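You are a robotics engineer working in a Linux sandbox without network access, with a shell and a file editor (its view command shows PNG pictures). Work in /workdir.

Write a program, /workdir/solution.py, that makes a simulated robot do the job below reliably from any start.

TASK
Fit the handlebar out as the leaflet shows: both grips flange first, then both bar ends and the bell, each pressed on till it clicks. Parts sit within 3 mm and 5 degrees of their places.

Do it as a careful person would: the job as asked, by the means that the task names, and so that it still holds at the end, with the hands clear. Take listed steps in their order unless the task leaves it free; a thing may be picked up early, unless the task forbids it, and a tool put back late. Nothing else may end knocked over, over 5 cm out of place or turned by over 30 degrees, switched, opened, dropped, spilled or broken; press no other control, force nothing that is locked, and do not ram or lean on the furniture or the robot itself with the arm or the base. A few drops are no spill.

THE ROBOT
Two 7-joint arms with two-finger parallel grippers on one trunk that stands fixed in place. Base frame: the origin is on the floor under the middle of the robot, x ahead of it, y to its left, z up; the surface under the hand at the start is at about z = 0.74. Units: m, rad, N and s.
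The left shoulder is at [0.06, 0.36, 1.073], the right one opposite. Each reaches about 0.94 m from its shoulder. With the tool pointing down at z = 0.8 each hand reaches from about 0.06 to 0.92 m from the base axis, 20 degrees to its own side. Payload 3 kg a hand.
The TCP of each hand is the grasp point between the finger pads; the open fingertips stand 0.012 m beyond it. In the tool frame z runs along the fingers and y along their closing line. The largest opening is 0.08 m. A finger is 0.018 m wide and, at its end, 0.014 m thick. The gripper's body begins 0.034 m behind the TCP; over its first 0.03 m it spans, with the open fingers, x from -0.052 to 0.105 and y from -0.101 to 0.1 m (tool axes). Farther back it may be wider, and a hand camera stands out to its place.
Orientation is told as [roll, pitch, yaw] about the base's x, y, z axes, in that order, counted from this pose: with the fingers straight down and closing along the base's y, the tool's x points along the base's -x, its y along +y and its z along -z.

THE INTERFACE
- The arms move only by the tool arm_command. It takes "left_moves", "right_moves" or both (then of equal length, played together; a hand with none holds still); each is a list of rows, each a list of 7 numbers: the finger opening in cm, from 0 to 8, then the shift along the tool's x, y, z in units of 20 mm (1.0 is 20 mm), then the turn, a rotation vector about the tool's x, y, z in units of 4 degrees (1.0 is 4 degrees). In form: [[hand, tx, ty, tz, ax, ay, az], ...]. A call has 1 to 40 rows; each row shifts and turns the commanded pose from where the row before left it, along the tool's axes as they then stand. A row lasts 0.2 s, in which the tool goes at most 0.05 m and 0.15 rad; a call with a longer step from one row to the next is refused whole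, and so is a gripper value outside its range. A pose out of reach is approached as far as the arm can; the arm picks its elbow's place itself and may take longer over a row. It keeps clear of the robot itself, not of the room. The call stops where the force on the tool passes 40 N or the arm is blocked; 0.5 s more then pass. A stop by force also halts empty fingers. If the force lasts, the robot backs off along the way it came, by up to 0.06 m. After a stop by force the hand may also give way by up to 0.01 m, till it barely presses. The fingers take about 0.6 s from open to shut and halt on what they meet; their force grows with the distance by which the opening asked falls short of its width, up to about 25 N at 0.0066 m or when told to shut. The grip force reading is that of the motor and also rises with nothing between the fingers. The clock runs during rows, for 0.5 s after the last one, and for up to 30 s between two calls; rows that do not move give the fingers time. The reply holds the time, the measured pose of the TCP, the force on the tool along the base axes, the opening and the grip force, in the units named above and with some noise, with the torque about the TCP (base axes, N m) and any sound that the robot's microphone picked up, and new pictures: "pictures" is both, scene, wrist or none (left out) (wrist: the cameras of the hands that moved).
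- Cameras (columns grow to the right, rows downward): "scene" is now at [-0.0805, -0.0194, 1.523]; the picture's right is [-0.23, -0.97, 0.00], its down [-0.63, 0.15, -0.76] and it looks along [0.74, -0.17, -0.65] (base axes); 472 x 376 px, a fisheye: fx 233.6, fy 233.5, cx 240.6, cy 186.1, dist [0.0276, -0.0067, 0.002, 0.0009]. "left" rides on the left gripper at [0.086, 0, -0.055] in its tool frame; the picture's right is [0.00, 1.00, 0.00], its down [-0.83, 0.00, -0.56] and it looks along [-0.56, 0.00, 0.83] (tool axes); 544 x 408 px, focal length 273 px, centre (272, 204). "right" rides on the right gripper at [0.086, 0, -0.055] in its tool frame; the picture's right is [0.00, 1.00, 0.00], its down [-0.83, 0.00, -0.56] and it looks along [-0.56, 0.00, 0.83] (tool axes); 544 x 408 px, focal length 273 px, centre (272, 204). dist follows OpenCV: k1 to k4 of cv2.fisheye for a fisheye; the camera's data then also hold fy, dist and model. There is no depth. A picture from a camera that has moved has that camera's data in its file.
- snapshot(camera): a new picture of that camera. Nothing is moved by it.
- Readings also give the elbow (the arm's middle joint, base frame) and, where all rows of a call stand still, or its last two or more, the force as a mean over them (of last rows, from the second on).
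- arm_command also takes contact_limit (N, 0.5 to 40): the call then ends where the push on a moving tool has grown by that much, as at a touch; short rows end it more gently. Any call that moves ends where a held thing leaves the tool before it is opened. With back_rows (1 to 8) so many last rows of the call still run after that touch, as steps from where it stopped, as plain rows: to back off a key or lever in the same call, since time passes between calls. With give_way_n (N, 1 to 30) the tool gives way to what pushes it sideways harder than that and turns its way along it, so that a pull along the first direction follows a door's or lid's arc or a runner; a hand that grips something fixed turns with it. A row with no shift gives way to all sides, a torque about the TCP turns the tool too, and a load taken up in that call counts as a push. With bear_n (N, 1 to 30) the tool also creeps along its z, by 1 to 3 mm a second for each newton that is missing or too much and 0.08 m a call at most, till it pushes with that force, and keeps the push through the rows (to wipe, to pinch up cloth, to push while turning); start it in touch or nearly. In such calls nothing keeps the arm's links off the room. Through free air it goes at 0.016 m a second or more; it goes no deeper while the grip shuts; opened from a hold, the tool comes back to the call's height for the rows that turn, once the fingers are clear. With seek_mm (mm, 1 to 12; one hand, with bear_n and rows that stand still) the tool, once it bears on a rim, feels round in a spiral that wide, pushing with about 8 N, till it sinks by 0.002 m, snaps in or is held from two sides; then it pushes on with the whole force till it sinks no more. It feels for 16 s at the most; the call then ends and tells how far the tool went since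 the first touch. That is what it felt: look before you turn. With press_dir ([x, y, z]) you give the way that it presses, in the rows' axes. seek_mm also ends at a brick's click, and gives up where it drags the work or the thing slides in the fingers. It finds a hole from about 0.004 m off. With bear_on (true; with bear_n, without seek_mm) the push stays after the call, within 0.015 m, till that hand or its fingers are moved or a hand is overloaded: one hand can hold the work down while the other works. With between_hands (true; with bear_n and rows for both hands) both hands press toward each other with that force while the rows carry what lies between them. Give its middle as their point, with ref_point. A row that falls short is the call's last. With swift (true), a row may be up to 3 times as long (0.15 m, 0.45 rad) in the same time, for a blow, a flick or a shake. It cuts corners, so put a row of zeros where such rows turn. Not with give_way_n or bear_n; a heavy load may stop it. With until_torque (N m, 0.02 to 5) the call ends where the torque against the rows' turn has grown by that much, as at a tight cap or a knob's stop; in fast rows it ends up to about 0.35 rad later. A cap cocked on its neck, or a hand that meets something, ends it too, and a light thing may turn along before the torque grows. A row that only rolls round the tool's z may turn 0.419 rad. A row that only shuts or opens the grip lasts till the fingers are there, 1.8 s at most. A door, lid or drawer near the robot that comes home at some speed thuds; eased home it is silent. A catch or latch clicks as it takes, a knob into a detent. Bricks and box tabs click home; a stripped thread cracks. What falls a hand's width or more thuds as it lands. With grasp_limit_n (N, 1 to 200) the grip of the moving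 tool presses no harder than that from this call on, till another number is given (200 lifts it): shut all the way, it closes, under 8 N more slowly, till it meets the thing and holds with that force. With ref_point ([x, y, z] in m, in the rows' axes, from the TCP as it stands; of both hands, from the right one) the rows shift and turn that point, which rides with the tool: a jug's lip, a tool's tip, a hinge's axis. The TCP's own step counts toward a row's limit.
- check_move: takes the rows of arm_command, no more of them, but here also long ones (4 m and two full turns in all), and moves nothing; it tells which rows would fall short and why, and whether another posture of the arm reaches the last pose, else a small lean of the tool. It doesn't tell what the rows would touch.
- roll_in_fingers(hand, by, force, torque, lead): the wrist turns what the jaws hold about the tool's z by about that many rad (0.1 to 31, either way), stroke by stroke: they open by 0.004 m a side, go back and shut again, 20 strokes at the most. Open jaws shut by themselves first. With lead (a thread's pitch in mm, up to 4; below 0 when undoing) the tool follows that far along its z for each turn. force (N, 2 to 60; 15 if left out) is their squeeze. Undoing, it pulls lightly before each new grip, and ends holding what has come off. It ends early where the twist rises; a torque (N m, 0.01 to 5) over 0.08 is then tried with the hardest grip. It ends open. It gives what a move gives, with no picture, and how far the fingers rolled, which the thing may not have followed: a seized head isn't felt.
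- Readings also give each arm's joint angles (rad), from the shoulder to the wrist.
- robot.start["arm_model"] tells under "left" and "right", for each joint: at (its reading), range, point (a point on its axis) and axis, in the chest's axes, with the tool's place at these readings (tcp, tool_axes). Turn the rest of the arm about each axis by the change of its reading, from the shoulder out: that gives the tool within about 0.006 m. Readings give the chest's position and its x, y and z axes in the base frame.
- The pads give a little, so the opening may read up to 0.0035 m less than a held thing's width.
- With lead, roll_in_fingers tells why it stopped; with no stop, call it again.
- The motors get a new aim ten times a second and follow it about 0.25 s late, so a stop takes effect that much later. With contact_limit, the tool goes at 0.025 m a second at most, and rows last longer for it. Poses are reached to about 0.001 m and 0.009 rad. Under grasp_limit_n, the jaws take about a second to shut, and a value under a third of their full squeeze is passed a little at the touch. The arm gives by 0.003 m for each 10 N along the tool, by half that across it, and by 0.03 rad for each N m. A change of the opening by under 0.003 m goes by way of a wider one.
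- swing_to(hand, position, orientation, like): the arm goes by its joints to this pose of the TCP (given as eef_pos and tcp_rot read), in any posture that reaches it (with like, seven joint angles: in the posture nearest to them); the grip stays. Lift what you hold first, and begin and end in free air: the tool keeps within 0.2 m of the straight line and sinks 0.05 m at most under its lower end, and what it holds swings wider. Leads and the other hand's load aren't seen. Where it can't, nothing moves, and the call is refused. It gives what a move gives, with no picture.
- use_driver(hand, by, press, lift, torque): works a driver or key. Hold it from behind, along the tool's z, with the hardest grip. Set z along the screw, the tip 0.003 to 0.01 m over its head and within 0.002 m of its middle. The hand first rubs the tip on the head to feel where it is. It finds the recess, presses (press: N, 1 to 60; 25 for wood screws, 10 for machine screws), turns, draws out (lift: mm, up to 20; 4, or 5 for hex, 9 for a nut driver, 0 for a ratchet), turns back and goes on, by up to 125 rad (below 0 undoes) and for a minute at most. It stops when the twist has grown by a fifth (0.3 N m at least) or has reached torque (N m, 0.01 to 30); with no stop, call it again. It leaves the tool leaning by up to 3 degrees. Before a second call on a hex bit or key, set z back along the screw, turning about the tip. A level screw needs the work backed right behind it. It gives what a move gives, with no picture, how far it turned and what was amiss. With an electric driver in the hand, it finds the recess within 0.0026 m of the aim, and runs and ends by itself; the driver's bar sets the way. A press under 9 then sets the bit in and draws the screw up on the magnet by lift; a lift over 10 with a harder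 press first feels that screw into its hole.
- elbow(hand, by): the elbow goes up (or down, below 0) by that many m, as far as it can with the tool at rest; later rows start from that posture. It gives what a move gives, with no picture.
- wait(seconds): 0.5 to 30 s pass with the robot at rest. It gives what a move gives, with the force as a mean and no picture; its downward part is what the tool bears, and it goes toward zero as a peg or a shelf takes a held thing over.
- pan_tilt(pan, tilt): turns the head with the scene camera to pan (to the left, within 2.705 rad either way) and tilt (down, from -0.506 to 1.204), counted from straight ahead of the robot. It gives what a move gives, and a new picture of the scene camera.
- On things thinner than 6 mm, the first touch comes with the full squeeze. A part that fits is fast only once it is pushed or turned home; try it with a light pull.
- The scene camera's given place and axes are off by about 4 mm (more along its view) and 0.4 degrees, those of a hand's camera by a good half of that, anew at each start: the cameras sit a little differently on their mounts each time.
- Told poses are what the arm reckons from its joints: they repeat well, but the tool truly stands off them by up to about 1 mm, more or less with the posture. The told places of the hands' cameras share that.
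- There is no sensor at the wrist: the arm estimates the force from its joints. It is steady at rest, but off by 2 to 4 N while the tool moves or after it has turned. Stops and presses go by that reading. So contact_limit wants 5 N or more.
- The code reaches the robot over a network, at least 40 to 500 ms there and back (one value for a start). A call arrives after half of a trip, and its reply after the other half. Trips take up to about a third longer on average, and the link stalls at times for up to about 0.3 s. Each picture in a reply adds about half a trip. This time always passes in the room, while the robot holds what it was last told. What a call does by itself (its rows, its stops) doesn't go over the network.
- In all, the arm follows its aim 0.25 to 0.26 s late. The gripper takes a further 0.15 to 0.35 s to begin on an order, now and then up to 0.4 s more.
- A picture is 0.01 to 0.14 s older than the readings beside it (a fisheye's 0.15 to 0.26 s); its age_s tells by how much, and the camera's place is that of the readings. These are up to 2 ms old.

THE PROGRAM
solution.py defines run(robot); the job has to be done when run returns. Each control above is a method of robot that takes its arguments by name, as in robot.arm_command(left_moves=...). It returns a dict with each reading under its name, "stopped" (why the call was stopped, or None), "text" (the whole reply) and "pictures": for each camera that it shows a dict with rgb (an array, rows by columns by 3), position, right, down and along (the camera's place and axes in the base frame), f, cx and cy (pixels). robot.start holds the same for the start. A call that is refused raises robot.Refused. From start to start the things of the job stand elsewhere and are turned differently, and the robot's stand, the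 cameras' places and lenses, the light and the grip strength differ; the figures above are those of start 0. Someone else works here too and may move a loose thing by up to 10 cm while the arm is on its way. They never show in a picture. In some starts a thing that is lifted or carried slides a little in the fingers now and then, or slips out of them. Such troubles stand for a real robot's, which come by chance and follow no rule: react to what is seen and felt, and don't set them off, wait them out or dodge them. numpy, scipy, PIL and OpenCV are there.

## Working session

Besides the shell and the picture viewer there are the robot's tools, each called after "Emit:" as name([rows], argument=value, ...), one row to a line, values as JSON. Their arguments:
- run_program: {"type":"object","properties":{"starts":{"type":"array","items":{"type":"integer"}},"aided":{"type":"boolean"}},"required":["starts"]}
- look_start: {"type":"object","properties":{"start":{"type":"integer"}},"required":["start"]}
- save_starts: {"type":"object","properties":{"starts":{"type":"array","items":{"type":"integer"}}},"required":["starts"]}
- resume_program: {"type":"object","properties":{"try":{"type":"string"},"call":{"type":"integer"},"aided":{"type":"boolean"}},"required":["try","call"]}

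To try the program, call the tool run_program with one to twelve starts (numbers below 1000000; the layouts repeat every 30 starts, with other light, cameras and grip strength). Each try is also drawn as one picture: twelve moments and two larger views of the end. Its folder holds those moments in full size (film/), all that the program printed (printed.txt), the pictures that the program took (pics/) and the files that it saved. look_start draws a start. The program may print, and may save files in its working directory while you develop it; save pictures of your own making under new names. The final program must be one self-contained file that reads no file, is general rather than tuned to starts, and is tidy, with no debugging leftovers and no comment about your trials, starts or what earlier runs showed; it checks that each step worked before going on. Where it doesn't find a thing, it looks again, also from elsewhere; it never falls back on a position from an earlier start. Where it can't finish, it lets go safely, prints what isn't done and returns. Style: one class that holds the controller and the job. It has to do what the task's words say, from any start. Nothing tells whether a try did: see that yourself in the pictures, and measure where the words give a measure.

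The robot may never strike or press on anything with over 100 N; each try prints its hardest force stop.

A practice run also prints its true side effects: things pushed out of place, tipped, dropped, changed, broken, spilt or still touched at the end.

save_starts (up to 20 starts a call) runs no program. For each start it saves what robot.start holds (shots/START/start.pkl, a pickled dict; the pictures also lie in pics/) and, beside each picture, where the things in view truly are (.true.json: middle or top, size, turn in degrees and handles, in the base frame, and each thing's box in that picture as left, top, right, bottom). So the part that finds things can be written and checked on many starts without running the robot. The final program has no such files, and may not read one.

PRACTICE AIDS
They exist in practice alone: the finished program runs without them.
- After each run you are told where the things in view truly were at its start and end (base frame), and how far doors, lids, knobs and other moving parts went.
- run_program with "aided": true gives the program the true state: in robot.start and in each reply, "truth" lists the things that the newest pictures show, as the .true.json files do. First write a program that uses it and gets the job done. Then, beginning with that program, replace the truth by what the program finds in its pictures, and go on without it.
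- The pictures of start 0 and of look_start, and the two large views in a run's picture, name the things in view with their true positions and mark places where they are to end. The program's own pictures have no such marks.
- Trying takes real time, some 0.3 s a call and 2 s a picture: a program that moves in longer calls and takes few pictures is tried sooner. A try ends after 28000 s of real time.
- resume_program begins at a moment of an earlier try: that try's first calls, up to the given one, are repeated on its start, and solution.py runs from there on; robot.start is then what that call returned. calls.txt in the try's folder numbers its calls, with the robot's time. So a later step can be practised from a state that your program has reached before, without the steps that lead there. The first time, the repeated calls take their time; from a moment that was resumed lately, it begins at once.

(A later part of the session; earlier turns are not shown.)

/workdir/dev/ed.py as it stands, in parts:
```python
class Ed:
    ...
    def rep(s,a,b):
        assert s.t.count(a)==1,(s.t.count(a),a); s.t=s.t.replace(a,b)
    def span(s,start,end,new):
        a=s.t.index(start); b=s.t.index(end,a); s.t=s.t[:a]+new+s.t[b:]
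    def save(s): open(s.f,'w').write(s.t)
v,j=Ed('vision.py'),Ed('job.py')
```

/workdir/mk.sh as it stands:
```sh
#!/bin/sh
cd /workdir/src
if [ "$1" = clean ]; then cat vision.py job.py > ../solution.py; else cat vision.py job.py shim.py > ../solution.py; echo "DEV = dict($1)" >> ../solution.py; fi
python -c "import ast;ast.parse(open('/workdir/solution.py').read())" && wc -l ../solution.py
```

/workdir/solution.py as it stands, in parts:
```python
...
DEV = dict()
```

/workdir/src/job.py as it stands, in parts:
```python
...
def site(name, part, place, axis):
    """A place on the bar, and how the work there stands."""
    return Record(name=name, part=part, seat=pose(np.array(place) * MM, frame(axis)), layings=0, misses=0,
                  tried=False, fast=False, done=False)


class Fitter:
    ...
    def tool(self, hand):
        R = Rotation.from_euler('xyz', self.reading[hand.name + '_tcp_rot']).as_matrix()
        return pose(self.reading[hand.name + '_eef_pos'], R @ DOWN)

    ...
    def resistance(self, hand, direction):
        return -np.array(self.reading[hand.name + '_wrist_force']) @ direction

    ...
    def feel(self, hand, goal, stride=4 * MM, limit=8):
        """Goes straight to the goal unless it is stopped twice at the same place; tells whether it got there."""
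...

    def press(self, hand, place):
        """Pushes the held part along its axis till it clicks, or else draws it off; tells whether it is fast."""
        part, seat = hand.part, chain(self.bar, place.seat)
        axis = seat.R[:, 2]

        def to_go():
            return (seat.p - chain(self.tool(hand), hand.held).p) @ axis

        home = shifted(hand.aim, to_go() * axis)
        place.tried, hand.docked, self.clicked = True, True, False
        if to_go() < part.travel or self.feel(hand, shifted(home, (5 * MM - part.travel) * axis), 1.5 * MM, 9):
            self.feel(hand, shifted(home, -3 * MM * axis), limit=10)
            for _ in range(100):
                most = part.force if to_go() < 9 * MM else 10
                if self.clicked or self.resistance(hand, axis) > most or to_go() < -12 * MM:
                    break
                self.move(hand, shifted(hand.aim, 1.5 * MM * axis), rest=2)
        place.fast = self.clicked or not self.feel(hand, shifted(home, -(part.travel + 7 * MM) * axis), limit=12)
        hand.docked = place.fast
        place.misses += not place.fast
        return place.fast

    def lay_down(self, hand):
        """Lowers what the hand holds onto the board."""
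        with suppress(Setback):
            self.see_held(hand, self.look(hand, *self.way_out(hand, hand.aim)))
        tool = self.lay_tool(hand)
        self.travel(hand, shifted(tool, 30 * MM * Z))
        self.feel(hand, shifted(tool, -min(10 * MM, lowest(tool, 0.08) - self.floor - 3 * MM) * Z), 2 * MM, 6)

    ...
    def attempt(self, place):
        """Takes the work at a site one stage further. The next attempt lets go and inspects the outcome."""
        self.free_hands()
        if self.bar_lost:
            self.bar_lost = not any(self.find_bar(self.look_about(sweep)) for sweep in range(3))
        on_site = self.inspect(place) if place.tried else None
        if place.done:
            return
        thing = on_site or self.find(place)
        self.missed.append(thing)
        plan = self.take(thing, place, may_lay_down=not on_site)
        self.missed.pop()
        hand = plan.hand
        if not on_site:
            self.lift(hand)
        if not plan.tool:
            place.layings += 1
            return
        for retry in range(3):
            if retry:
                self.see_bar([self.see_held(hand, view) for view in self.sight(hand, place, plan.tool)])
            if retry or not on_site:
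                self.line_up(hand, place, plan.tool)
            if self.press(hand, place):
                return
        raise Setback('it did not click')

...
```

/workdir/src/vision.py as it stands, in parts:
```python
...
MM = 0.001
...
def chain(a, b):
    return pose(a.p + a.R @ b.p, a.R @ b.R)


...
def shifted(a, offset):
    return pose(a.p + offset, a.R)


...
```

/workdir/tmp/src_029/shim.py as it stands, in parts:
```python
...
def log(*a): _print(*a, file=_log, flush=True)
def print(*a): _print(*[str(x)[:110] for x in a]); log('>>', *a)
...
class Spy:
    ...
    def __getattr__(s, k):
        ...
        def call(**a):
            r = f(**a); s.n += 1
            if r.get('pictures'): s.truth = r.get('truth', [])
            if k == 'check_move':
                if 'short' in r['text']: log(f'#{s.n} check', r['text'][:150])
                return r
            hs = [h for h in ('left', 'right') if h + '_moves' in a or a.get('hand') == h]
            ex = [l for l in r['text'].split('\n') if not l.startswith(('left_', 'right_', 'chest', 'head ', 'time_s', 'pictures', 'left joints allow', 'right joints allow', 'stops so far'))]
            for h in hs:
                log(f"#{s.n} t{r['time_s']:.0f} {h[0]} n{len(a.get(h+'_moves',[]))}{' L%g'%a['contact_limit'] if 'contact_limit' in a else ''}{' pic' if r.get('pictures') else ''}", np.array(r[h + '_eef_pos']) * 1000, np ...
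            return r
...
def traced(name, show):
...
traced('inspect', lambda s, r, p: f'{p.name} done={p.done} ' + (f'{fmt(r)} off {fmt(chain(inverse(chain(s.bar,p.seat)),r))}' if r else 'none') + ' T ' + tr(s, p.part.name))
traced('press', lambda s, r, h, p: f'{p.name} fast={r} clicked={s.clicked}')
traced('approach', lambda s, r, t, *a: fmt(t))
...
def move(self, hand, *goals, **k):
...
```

```bash
cd /workdir && ./mk.sh "" && echo "press outcomes:" && grep -h "= press" runs/0{19,20,21,22,23,24,25,26,27,28,29}_*/log.txt | sed 's/.*s) //' | sort | uniq -c; grep -l "fast=True clicked=False" runs/0[12]*/log.txt; cat > tmp/f.py <<'EOF'
import re,glob,numpy as np
num=r'\[\s*(-?[\d.]+)\s+(-?[\d.]+)\s+(-?[\d.]+)\s*\]'
rows=[]
for f in sorted(glob.glob('runs/0[12][0-9]_*/log.txt')):
    if int(f[5:8])<19: continue
    L=open(f).read().split('\n')
    for i,l in enumerate(L):
        if '= press' in l and 'bar end' in l:
            k=max(j for j in range(i) if '= has_slid' in L[j] or '= take' in L[j]); held=np.array(re.search(num,L[k]).groups(),float)
            calls=[x for x in L[k:i] if x.startswith('#')]
            F=[abs(float(re.search(r'F \[[^,]*, ([^,]*),',x).group(1))) for x in calls]
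            m=next((x for x in L[i:i+12] if '= inspect' in x and 'off' in x),None)
            hy=float(re.search(num,calls[-1]).group(2)); py=float(re.search(num,m).group(2)) if m else np.nan
            rows.append((max(F),f[5:17],l.split('s) ')[1],held[0],round(abs(hy-py),1),len(calls)))
rows.sort(reverse=True)
for r in rows[:8]: print(r)
a=np.array([(r[0],abs(r[3]),r[4]) for r in rows]); print(len(a),np.nanpercentile(a,[0,5,50,95,100],axis=0))
EOF
python tmp/f.py
```

```text
1311 ../solution.py
press outcomes:
      1 bell fast=False clicked=False
     86 bell fast=True clicked=True
     90 left bar end fast=True clicked=True
     11 left grip fast=False clicked=False
     96 left grip fast=True clicked=True
     89 right bar end fast=True clicked=True
      3 right grip fast=False clicked=False
     90 right grip fast=True clicked=True
(18.7, '029_start148', 'right bar end fast=True clicked=True', np.float64(-9.9), 8.0, 11)
(18.0, '021_start43/', 'right bar end fast=True clicked=True', np.float64(-10.6), 9.5, 10)
(17.7, '020_start24/', 'right bar end fast=True clicked=True', np.float64(-10.9), 9.7, 10)
(17.6, '027_start122', 'left bar end fast=True clicked=True', np.float64(-10.2), 8.6, 11)
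(17.5, '029_start140', 'left bar end fast=True clicked=True', np.float64(-11.0), 9.9, 10)
(17.4, '023_start103', 'left bar end fast=True clicked=True', np.float64(-10.7), 9.9, 10)
(17.3, '019_start22/', 'left bar end fast=True clicked=True', np.float64(-10.4), 9.4, 11)
(17.1, '029_start145', 'left bar end fast=True clicked=True', np.float64(-10.3), 9.6, 10)
179 [[12.3  8.6  6.8]
 [13.5  9.7  8. ]
 [15.3 10.6  9.3]
 [17.  11.5 10.4]
 [18.7 12.4 11.1]]
```

Emit:
run_program(starts=[320], aided=true)

```text
start 320: the program ran to its end; ended at 333 s after 154 calls; force stops 0; side effects: none; picture: runs/038_start320/film.png
truly, at the start (base frame, m): orange handlebar grip middle [0.586, 0.2, 0.775], turned -76.0 degrees; black bar end middle [0.586, 0.347, 0.775], turned -90.0 degrees; orange handlebar grip middle [0.586, -0.14, 0.775], turned -104.0 degrees; black bar end middle [0.586, -0.287, 0.775], turned -90.0 degrees; brass bell middle [0.61, 0.09, 0.768], turned -20.0 degrees; silver handlebar middle [0.726, 0.03, 0.828], turned -90.0 degrees
truly, at the end (base frame, m): orange handlebar grip middle [0.726, 0.182, 0.877], turned 177.0 degrees; orange handlebar grip middle [0.727, -0.122, 0.877], turned -180.0 degrees; black bar end middle [0.727, -0.179, 0.877], turned 178.0 degrees; brass bell middle [0.726, 0.086, 0.911], turned -50.0 degrees
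All five parts are on.
```

```bash
cd /workdir && python - <<'EOF'
import cv2,numpy as np
d='/workdir/runs/032_start320/pics/'
ims=[]
for n in ('083','089','091','116','119','124','148','149'):
    a=cv2.imread(d+n+'_left.png')
    a=a[170:408,130:414] if n not in('148','149') else (a[20:258,20:304] if n=='148' else a[20:258,260:544])
    a=cv2.resize(a,None,fx=1.1,fy=1.1,interpolation=cv2.INTER_CUBIC); a=(255*(a/255)**0.7).astype(np.uint8)
    cv2.putText(a,n,(4,16),0,0.6,(0,255,255),2); ims.append(a)
cv2.imwrite('tmp/m320.png',np.vstack([np.hstack(ims[:4]),np.hstack(ims[4:])]))
EOF
grep -E "= (take|see_held|has_slid|press|inspect)" runs/038_start320/log.txt | sed -n 13,19p | cut -c1-200; grep -A16 -m3 "has_slid" runs/038_start320/log.txt | tail -17 | cut -c1-130
```

```text
  = take (2.4s) [-10.8  -1.3   3.5] t90.1 y180.0
  = see_held (0.0s) [-10.8   0.    2.7] t91.3 y180.0 s0.79 world [722.6 301.  877.4] t89.1 y-89.2 T end [722. 298. 877.] t91
  = see_held (0.0s) [-10.5   0.    2.5] t91.6 y180.0 s0.81 world [722.  268.6 877.5] t90.0 y-89.2 T end [722. 266. 877.] t90
  = has_slid (0.0s) False [-10.8   0.    2.7] t91.3 y180.0
  = press (0.0s) left bar end fast=True clicked=True
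  = inspect (2.4s) left bar end done=True [725.2 242.7 877.2] t89.6 y-89.0 s0.79 off [-0.3  0.   1. ] t1.1 y-43.5 T end [725. 240. 877.] t91 | end [ 586. -288.  776.] t89
  = take (2.8s) [-10.3  -1.8   2.4] t90.0 y-179.6
  = has_slid (0.0s) False [-10.8   0.    2.7] t91.3 y180.0
#72 t166 l n8 L9 [722.1 267.2 879.9] [  0.1   1.6 -89.3] F [0.9, -0.2, -1.6] g30.4  
#73 t167 l n3 L10 [722.9 259.8 881.1] [  0.1   1.7 -89.1] F [-0.2, 3.9, 0.9] g30.4  
#74 t169 l n3 [722.6 258.5 880.9] [  0.2   1.7 -89. ] F [0.1, 4.4, 1.6] g30.4  
#75 t170 l n3 [723.1 258.  881.3] [  0.2   1.7 -89. ] F [0.3, 6.6, 2.4] g30.4  
#76 t171 l n3 [723.4 257.6 881.6] [  0.2   1.7 -89. ] F [0.5, 8.2, 2.4] g30.4  
#77 t172 l n3 [723.8 256.7 882.2] [  0.3   1.7 -88.9] F [0.5, 10.2, 3.8] g30.4  
#78 t174 l n3 [723.7 256.3 882.2] [  0.3   1.7 -88.9] F [0.9, 11.2, 3.8] g30.4  
#79 t175 l n3 [724.  255.6 882.6] [  0.3   1.7 -88.8] F [0.3, 12.4, 4.1] g30.4  
#80 t176 l n3 [724.4 255.1 882.8] [  0.3   1.7 -88.8] F [0.1, 14.4, 5.6] g30.4  
#81 t178 l n3 [725.1 254.6 883.1] [  0.3   1.8 -88.8] F [-0.5, 16.3, 6.7] g30.4  
#82 t179 l n3 [724.8 251.1 883. ] [  0.3   1.8 -88.9] F [0.3, 14.7, 4.9] g30.4  ['heard: snap']
  = press (0.0s) left bar end fast=True clicked=True
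#83 t180 l n1 [725.1 251.6 882.2] [  0.3   1.7 -89. ] F [-1.3, 3.6, 2.2] g30.4  
#84 t181 l n4 [724.2 250.3 880.9] [  0.3   1.7 -89. ] F [-1.2, 0.1, 1.2] g50.4  
#85 t183 l n4 [723.8 249.2 921.4] [  0.3   1.7 -89. ] F [-2.0, -0.3, 0.9] g50.4  
#86 t185 l n8 pic [777.8 183.2 923.3] [  0.2   0.2 -90. ] F [-0.3, -1.1, 0.7] g50.4  
```

View /workdir/tmp/m320.png

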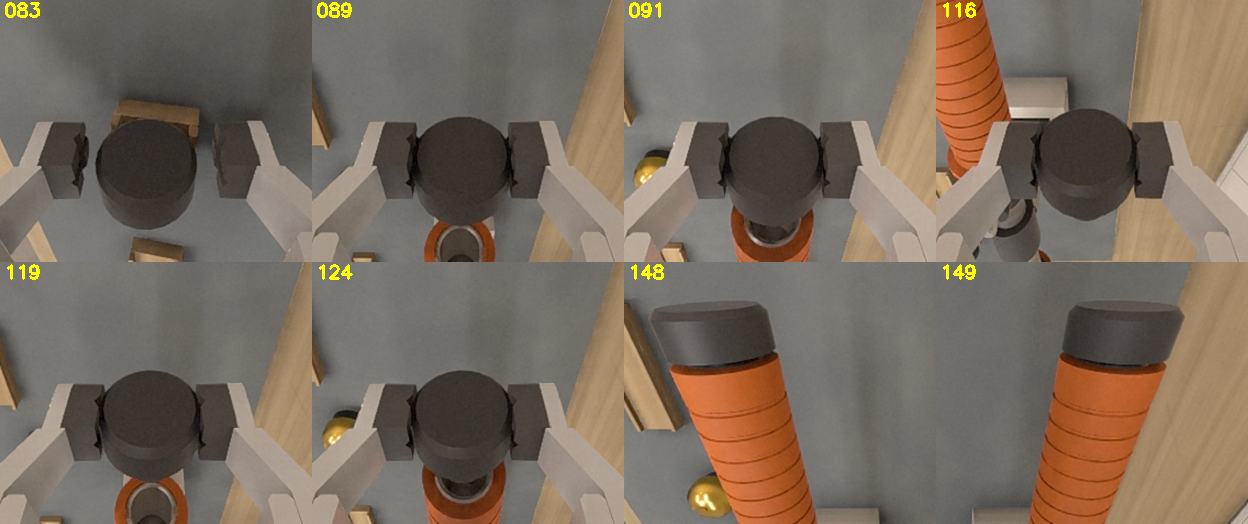

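```bash
cd /workdir && cat > tmp/e.py <<'EOF'
exec(open('/workdir/dev/ed.py').read())
j.span("    def press(self, hand, place):","    def lay_down(self, hand):",'''    def press(self, hand, place, may_stay):
        """Pushes the held part along its axis till it clicks, or else draws it off; tells whether it stays on.

        With may_stay, a part that is all but home stays on without a click, to be gripped afresh.
        """
        part, seat = hand.part, chain(self.bar, place.seat)
        axis = seat.R[:, 2]

        def to_go():
            return (seat.p - chain(self.tool(hand), hand.held).p) @ axis

        home = shifted(hand.aim, to_go() * axis)
        place.tried, hand.docked, self.clicked = True, True, False
        if to_go() < part.travel or self.feel(hand, shifted(home, (5 * MM - part.travel) * axis), 1.5 * MM, 9):
            self.feel(hand, shifted(home, -3 * MM * axis), limit=10)
            for _ in range(100):
                most = part.force if to_go() < 9 * MM else 10
                if self.clicked or self.resistance(hand, axis) > most or to_go() < -12 * MM:
                    break
                self.move(hand, shifted(hand.aim, most / 10 * MM * axis), rest=2)
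        hand.docked = (self.clicked or may_stay and to_go() < 3 * MM
                       or not self.feel(hand, shifted(home, -(part.travel + 7 * MM) * axis), limit=12))
        place.fast = self.clicked or place.fast and hand.docked
        place.misses += not hand.docked
        return hand.docked

''')
j.rep("most / 10 * MM * axis","part.force / 10 * MM * axis")
j.rep("if self.press(hand, place):","if self.press(hand, place, may_stay=not (retry or on_site)):")
j.rep('''    """A place on the bar, and how the work there stands."""''','''    """A place on the bar, and how the work there stands. It is fast once its part has been heard to click."""''')
j.save()
s=Ed('shim.py')
s.rep("traced('press', lambda s, r, h, p: f'{p.name} fast={r} clicked={s.clicked}')","traced('press', lambda s, r, h, p: f'{p.name} stays={r} fast={p.fast} clicked={s.clicked} grip={s.reading[h.name+\"_finger_force\"]}')")
s.rep("            r = f(**a); s.n += 1\n","            if k == 'arm_command' and 'grip' in DEV: a['grasp_limit_n'] = DEV['grip']\n            r = f(**a); s.n += 1\n")
s.save()
EOF
python tmp/e.py && ./mk.sh "grip=20"
```

```text
1316 ../solution.py
```

Emit:
run_program(starts=[320,150,151,152], aided=true)

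```text
start 320: the program ran to its end; ended at 349 s after 151 calls; force stops 0; side effects: none; picture: runs/039_start320/film.png
truly, at the start (base frame, m): orange handlebar grip middle [0.586, 0.2, 0.775], turned -76.0 degrees; black bar end middle [0.586, 0.347, 0.775], turned -90.0 degrees; orange handlebar grip middle [0.586, -0.14, 0.775], turned -104.0 degrees; black bar end middle [0.586, -0.287, 0.775], turned -90.0 degrees; brass bell middle [0.61, 0.09, 0.768], turned -20.0 degrees; silver handlebar middle [0.726, 0.03, 0.828], turned -90.0 degrees
truly, at the end (base frame, m): orange handlebar grip middle [0.726, 0.182, 0.877], turned 175.0 degrees; orange handlebar grip middle [0.726, -0.122, 0.877], turned -180.0 degrees; black bar end middle [0.727, -0.18, 0.877], turned 64.0 degrees; brass bell middle [0.726, 0.086, 0.911], turned -90.0 degrees
bell: the bell does not lie where it did
All five parts are on.

start 150: the program ran to its end; ended at 330 s after 141 calls; force stops 0; side effects: none; picture: runs/039_start150/film.png
truly, at the start (base frame, m): orange handlebar grip middle [0.486, 0.15, 0.775], turned -80.0 degrees; black bar end middle [0.486, 0.297, 0.775], turned -90.0 degrees; orange handlebar grip middle [0.486, -0.19, 0.775], turned -100.0 degrees; black bar end middle [0.486, -0.337, 0.775], turned -90.0 degrees; brass bell middle [0.417, 0.04, 0.768], turned 69.0 degrees; silver handlebar middle [0.626, -0.02, 0.828], turned -90.0 degrees
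truly, at the end (base frame, m): orange handlebar grip middle [0.624, 0.132, 0.877], turned 165.0 degrees; orange handlebar grip middle [0.628, -0.172, 0.877], turned 1.0 degrees; black bar end middle [0.628, -0.23, 0.877], turned 118.0 degrees; brass bell middle [0.625, 0.036, 0.911], turned 59.0 degrees; white axle bolt pack middle [0.546, 0.65, 0.751], turned -86.0 degrees
All five parts are on.

start 151: the program ran to its end; ended at 397 s after 184 calls; force stops 0; side effects: none; picture: runs/039_start151/film.png
truly, at the start (base frame, m): orange handlebar grip middle [0.486, 0.2, 0.775], turned -73.0 degrees; black bar end middle [0.486, 0.348, 0.775], turned -90.0 degrees; orange handlebar grip middle [0.486, -0.14, 0.775], turned -106.0 degrees; black bar end middle [0.486, -0.287, 0.775], turned -90.0 degrees; brass bell middle [0.566, 0.339, 0.768], turned 174.0 degrees; silver handlebar middle [0.626, 0.03, 0.828], turned -90.0 degrees; handlebar kit board middle [0.566, 0.03, 0.766], turned -90.0 degrees; handlebar leaflet middle [0.966, -0.045, 0.873], turned -77.0 degrees
truly, at the end (base frame, m): orange handlebar grip middle [0.626, 0.182, 0.877], turned 177.0 degrees; orange handlebar grip middle [0.626, -0.122, 0.877], turned -180.0 degrees; black bar end middle [0.626, -0.18, 0.877], turned 1.0 degrees; brass bell middle [0.626, 0.086, 0.911], turned 116.0 degrees; grease pot middle [0.726, -0.505, 0.762], turned -100.0 degrees; white axle bolt pack middle [0.546, 0.7, 0.751], turned -86.0 degrees
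right grip: the grip has slipped out of the fingers
right grip: the grip has slipped out of the fingers
bell: the bell has slipped out of the fingers
bell: the bell has slipped out of the fingers
All five parts are on.

start 152: the program ran to its end; ended at 300 s after 141 calls; force stops 0; side effects: none; picture: runs/039_start152/film.png
truly, at the start (base frame, m): orange handlebar grip middle [0.586, 0.2, 0.775], turned -76.0 degrees; black bar end middle [0.586, 0.347, 0.775], turned -90.0 degrees; orange handlebar grip middle [0.586, -0.14, 0.775], turned -104.0 degrees; black bar end middle [0.586, -0.287, 0.775], turned -90.0 degrees; brass bell middle [0.602, 0.068, 0.768], turned 84.0 degrees; silver handlebar middle [0.726, 0.03, 0.828], turned -90.0 degrees
truly, at the end (base frame, m): orange handlebar grip middle [0.726, 0.182, 0.877], turned 172.0 degrees; orange handlebar grip middle [0.726, -0.122, 0.877], turned 1.0 degrees; black bar end middle [0.726, -0.18, 0.877], turned 9.0 degrees; brass bell middle [0.726, 0.086, 0.911], turned 64.0 degrees
All five parts are on.
```

```bash
cd /workdir; ls; ls runs | tail -5; grep "= press" runs/039_*/log.txt | cut -c1-200; wc -l src/*.py; cat mk.sh
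```

```text
dev
mk.sh
pics
runs
shots
solution.py
src
start0
tmp
038_start320
039_start150
039_start151
039_start152
039_start320
runs/039_start150/log.txt:  = press (0.0s) left grip stays=True fast=True clicked=True grip=20.7
runs/039_start150/log.txt:  = press (0.0s) right grip stays=True fast=True clicked=True grip=21.0
runs/039_start150/log.txt:  = press (0.0s) left bar end stays=True fast=True clicked=True grip=21.3
runs/039_start150/log.txt:  = press (0.0s) right bar end stays=True fast=True clicked=True grip=21.1
runs/039_start150/log.txt:  = press (0.0s) bell stays=True fast=True clicked=True grip=21.2
runs/039_start151/log.txt:  = press (0.0s) left grip stays=True fast=True clicked=True grip=20.0
runs/039_start151/log.txt:  = press (0.0s) right grip stays=True fast=True clicked=True grip=18.7
runs/039_start151/log.txt:  = press (0.0s) left bar end stays=True fast=True clicked=True grip=17.5
runs/039_start151/log.txt:  = press (0.0s) right bar end stays=True fast=True clicked=True grip=16.9
runs/039_start151/log.txt:  = press (0.0s) bell stays=True fast=True clicked=True grip=18.3
runs/039_start152/log.txt:  = press (0.0s) left grip stays=True fast=True clicked=True grip=16.3
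runs/039_start152/log.txt:  = press (0.0s) right grip stays=True fast=True clicked=True grip=15.9
runs/039_start152/log.txt:  = press (0.0s) left bar end stays=True fast=True clicked=True grip=15.4
runs/039_start152/log.txt:  = press (0.0s) right bar end stays=True fast=True clicked=True grip=14.7
runs/039_start152/log.txt:  = press (0.0s) bell stays=True fast=True clicked=True grip=16.3
runs/039_start320/log.txt:  = press (0.0s) left grip stays=True fast=True clicked=True grip=17.9
runs/039_start320/log.txt:  = press (0.0s) right grip stays=True fast=True clicked=True grip=16.9
runs/039_start320/log.txt:  = press (0.0s) left bar end stays=True fast=True clicked=True grip=17.6
runs/039_start320/log.txt:  = press (0.0s) right bar end stays=True fast=True clicked=True grip=17.4
runs/039_start320/log.txt:  = press (0.0s) bell stays=True fast=True clicked=True grip=18.0
  782 src/job.py
   96 src/shim.py
  437 src/vision.py
 1315 total
#!/bin/sh
cd /workdir/src
if [ "$1" = clean ]; then cat vision.py job.py > ../solution.py; else cat vision.py job.py shim.py > ../solution.py; echo "DEV = dict($1)" >> ../solution.py; fi
python -c "import ast;ast.parse(open('/workdir/solution.py').read())" && wc -l ../solution.py
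```

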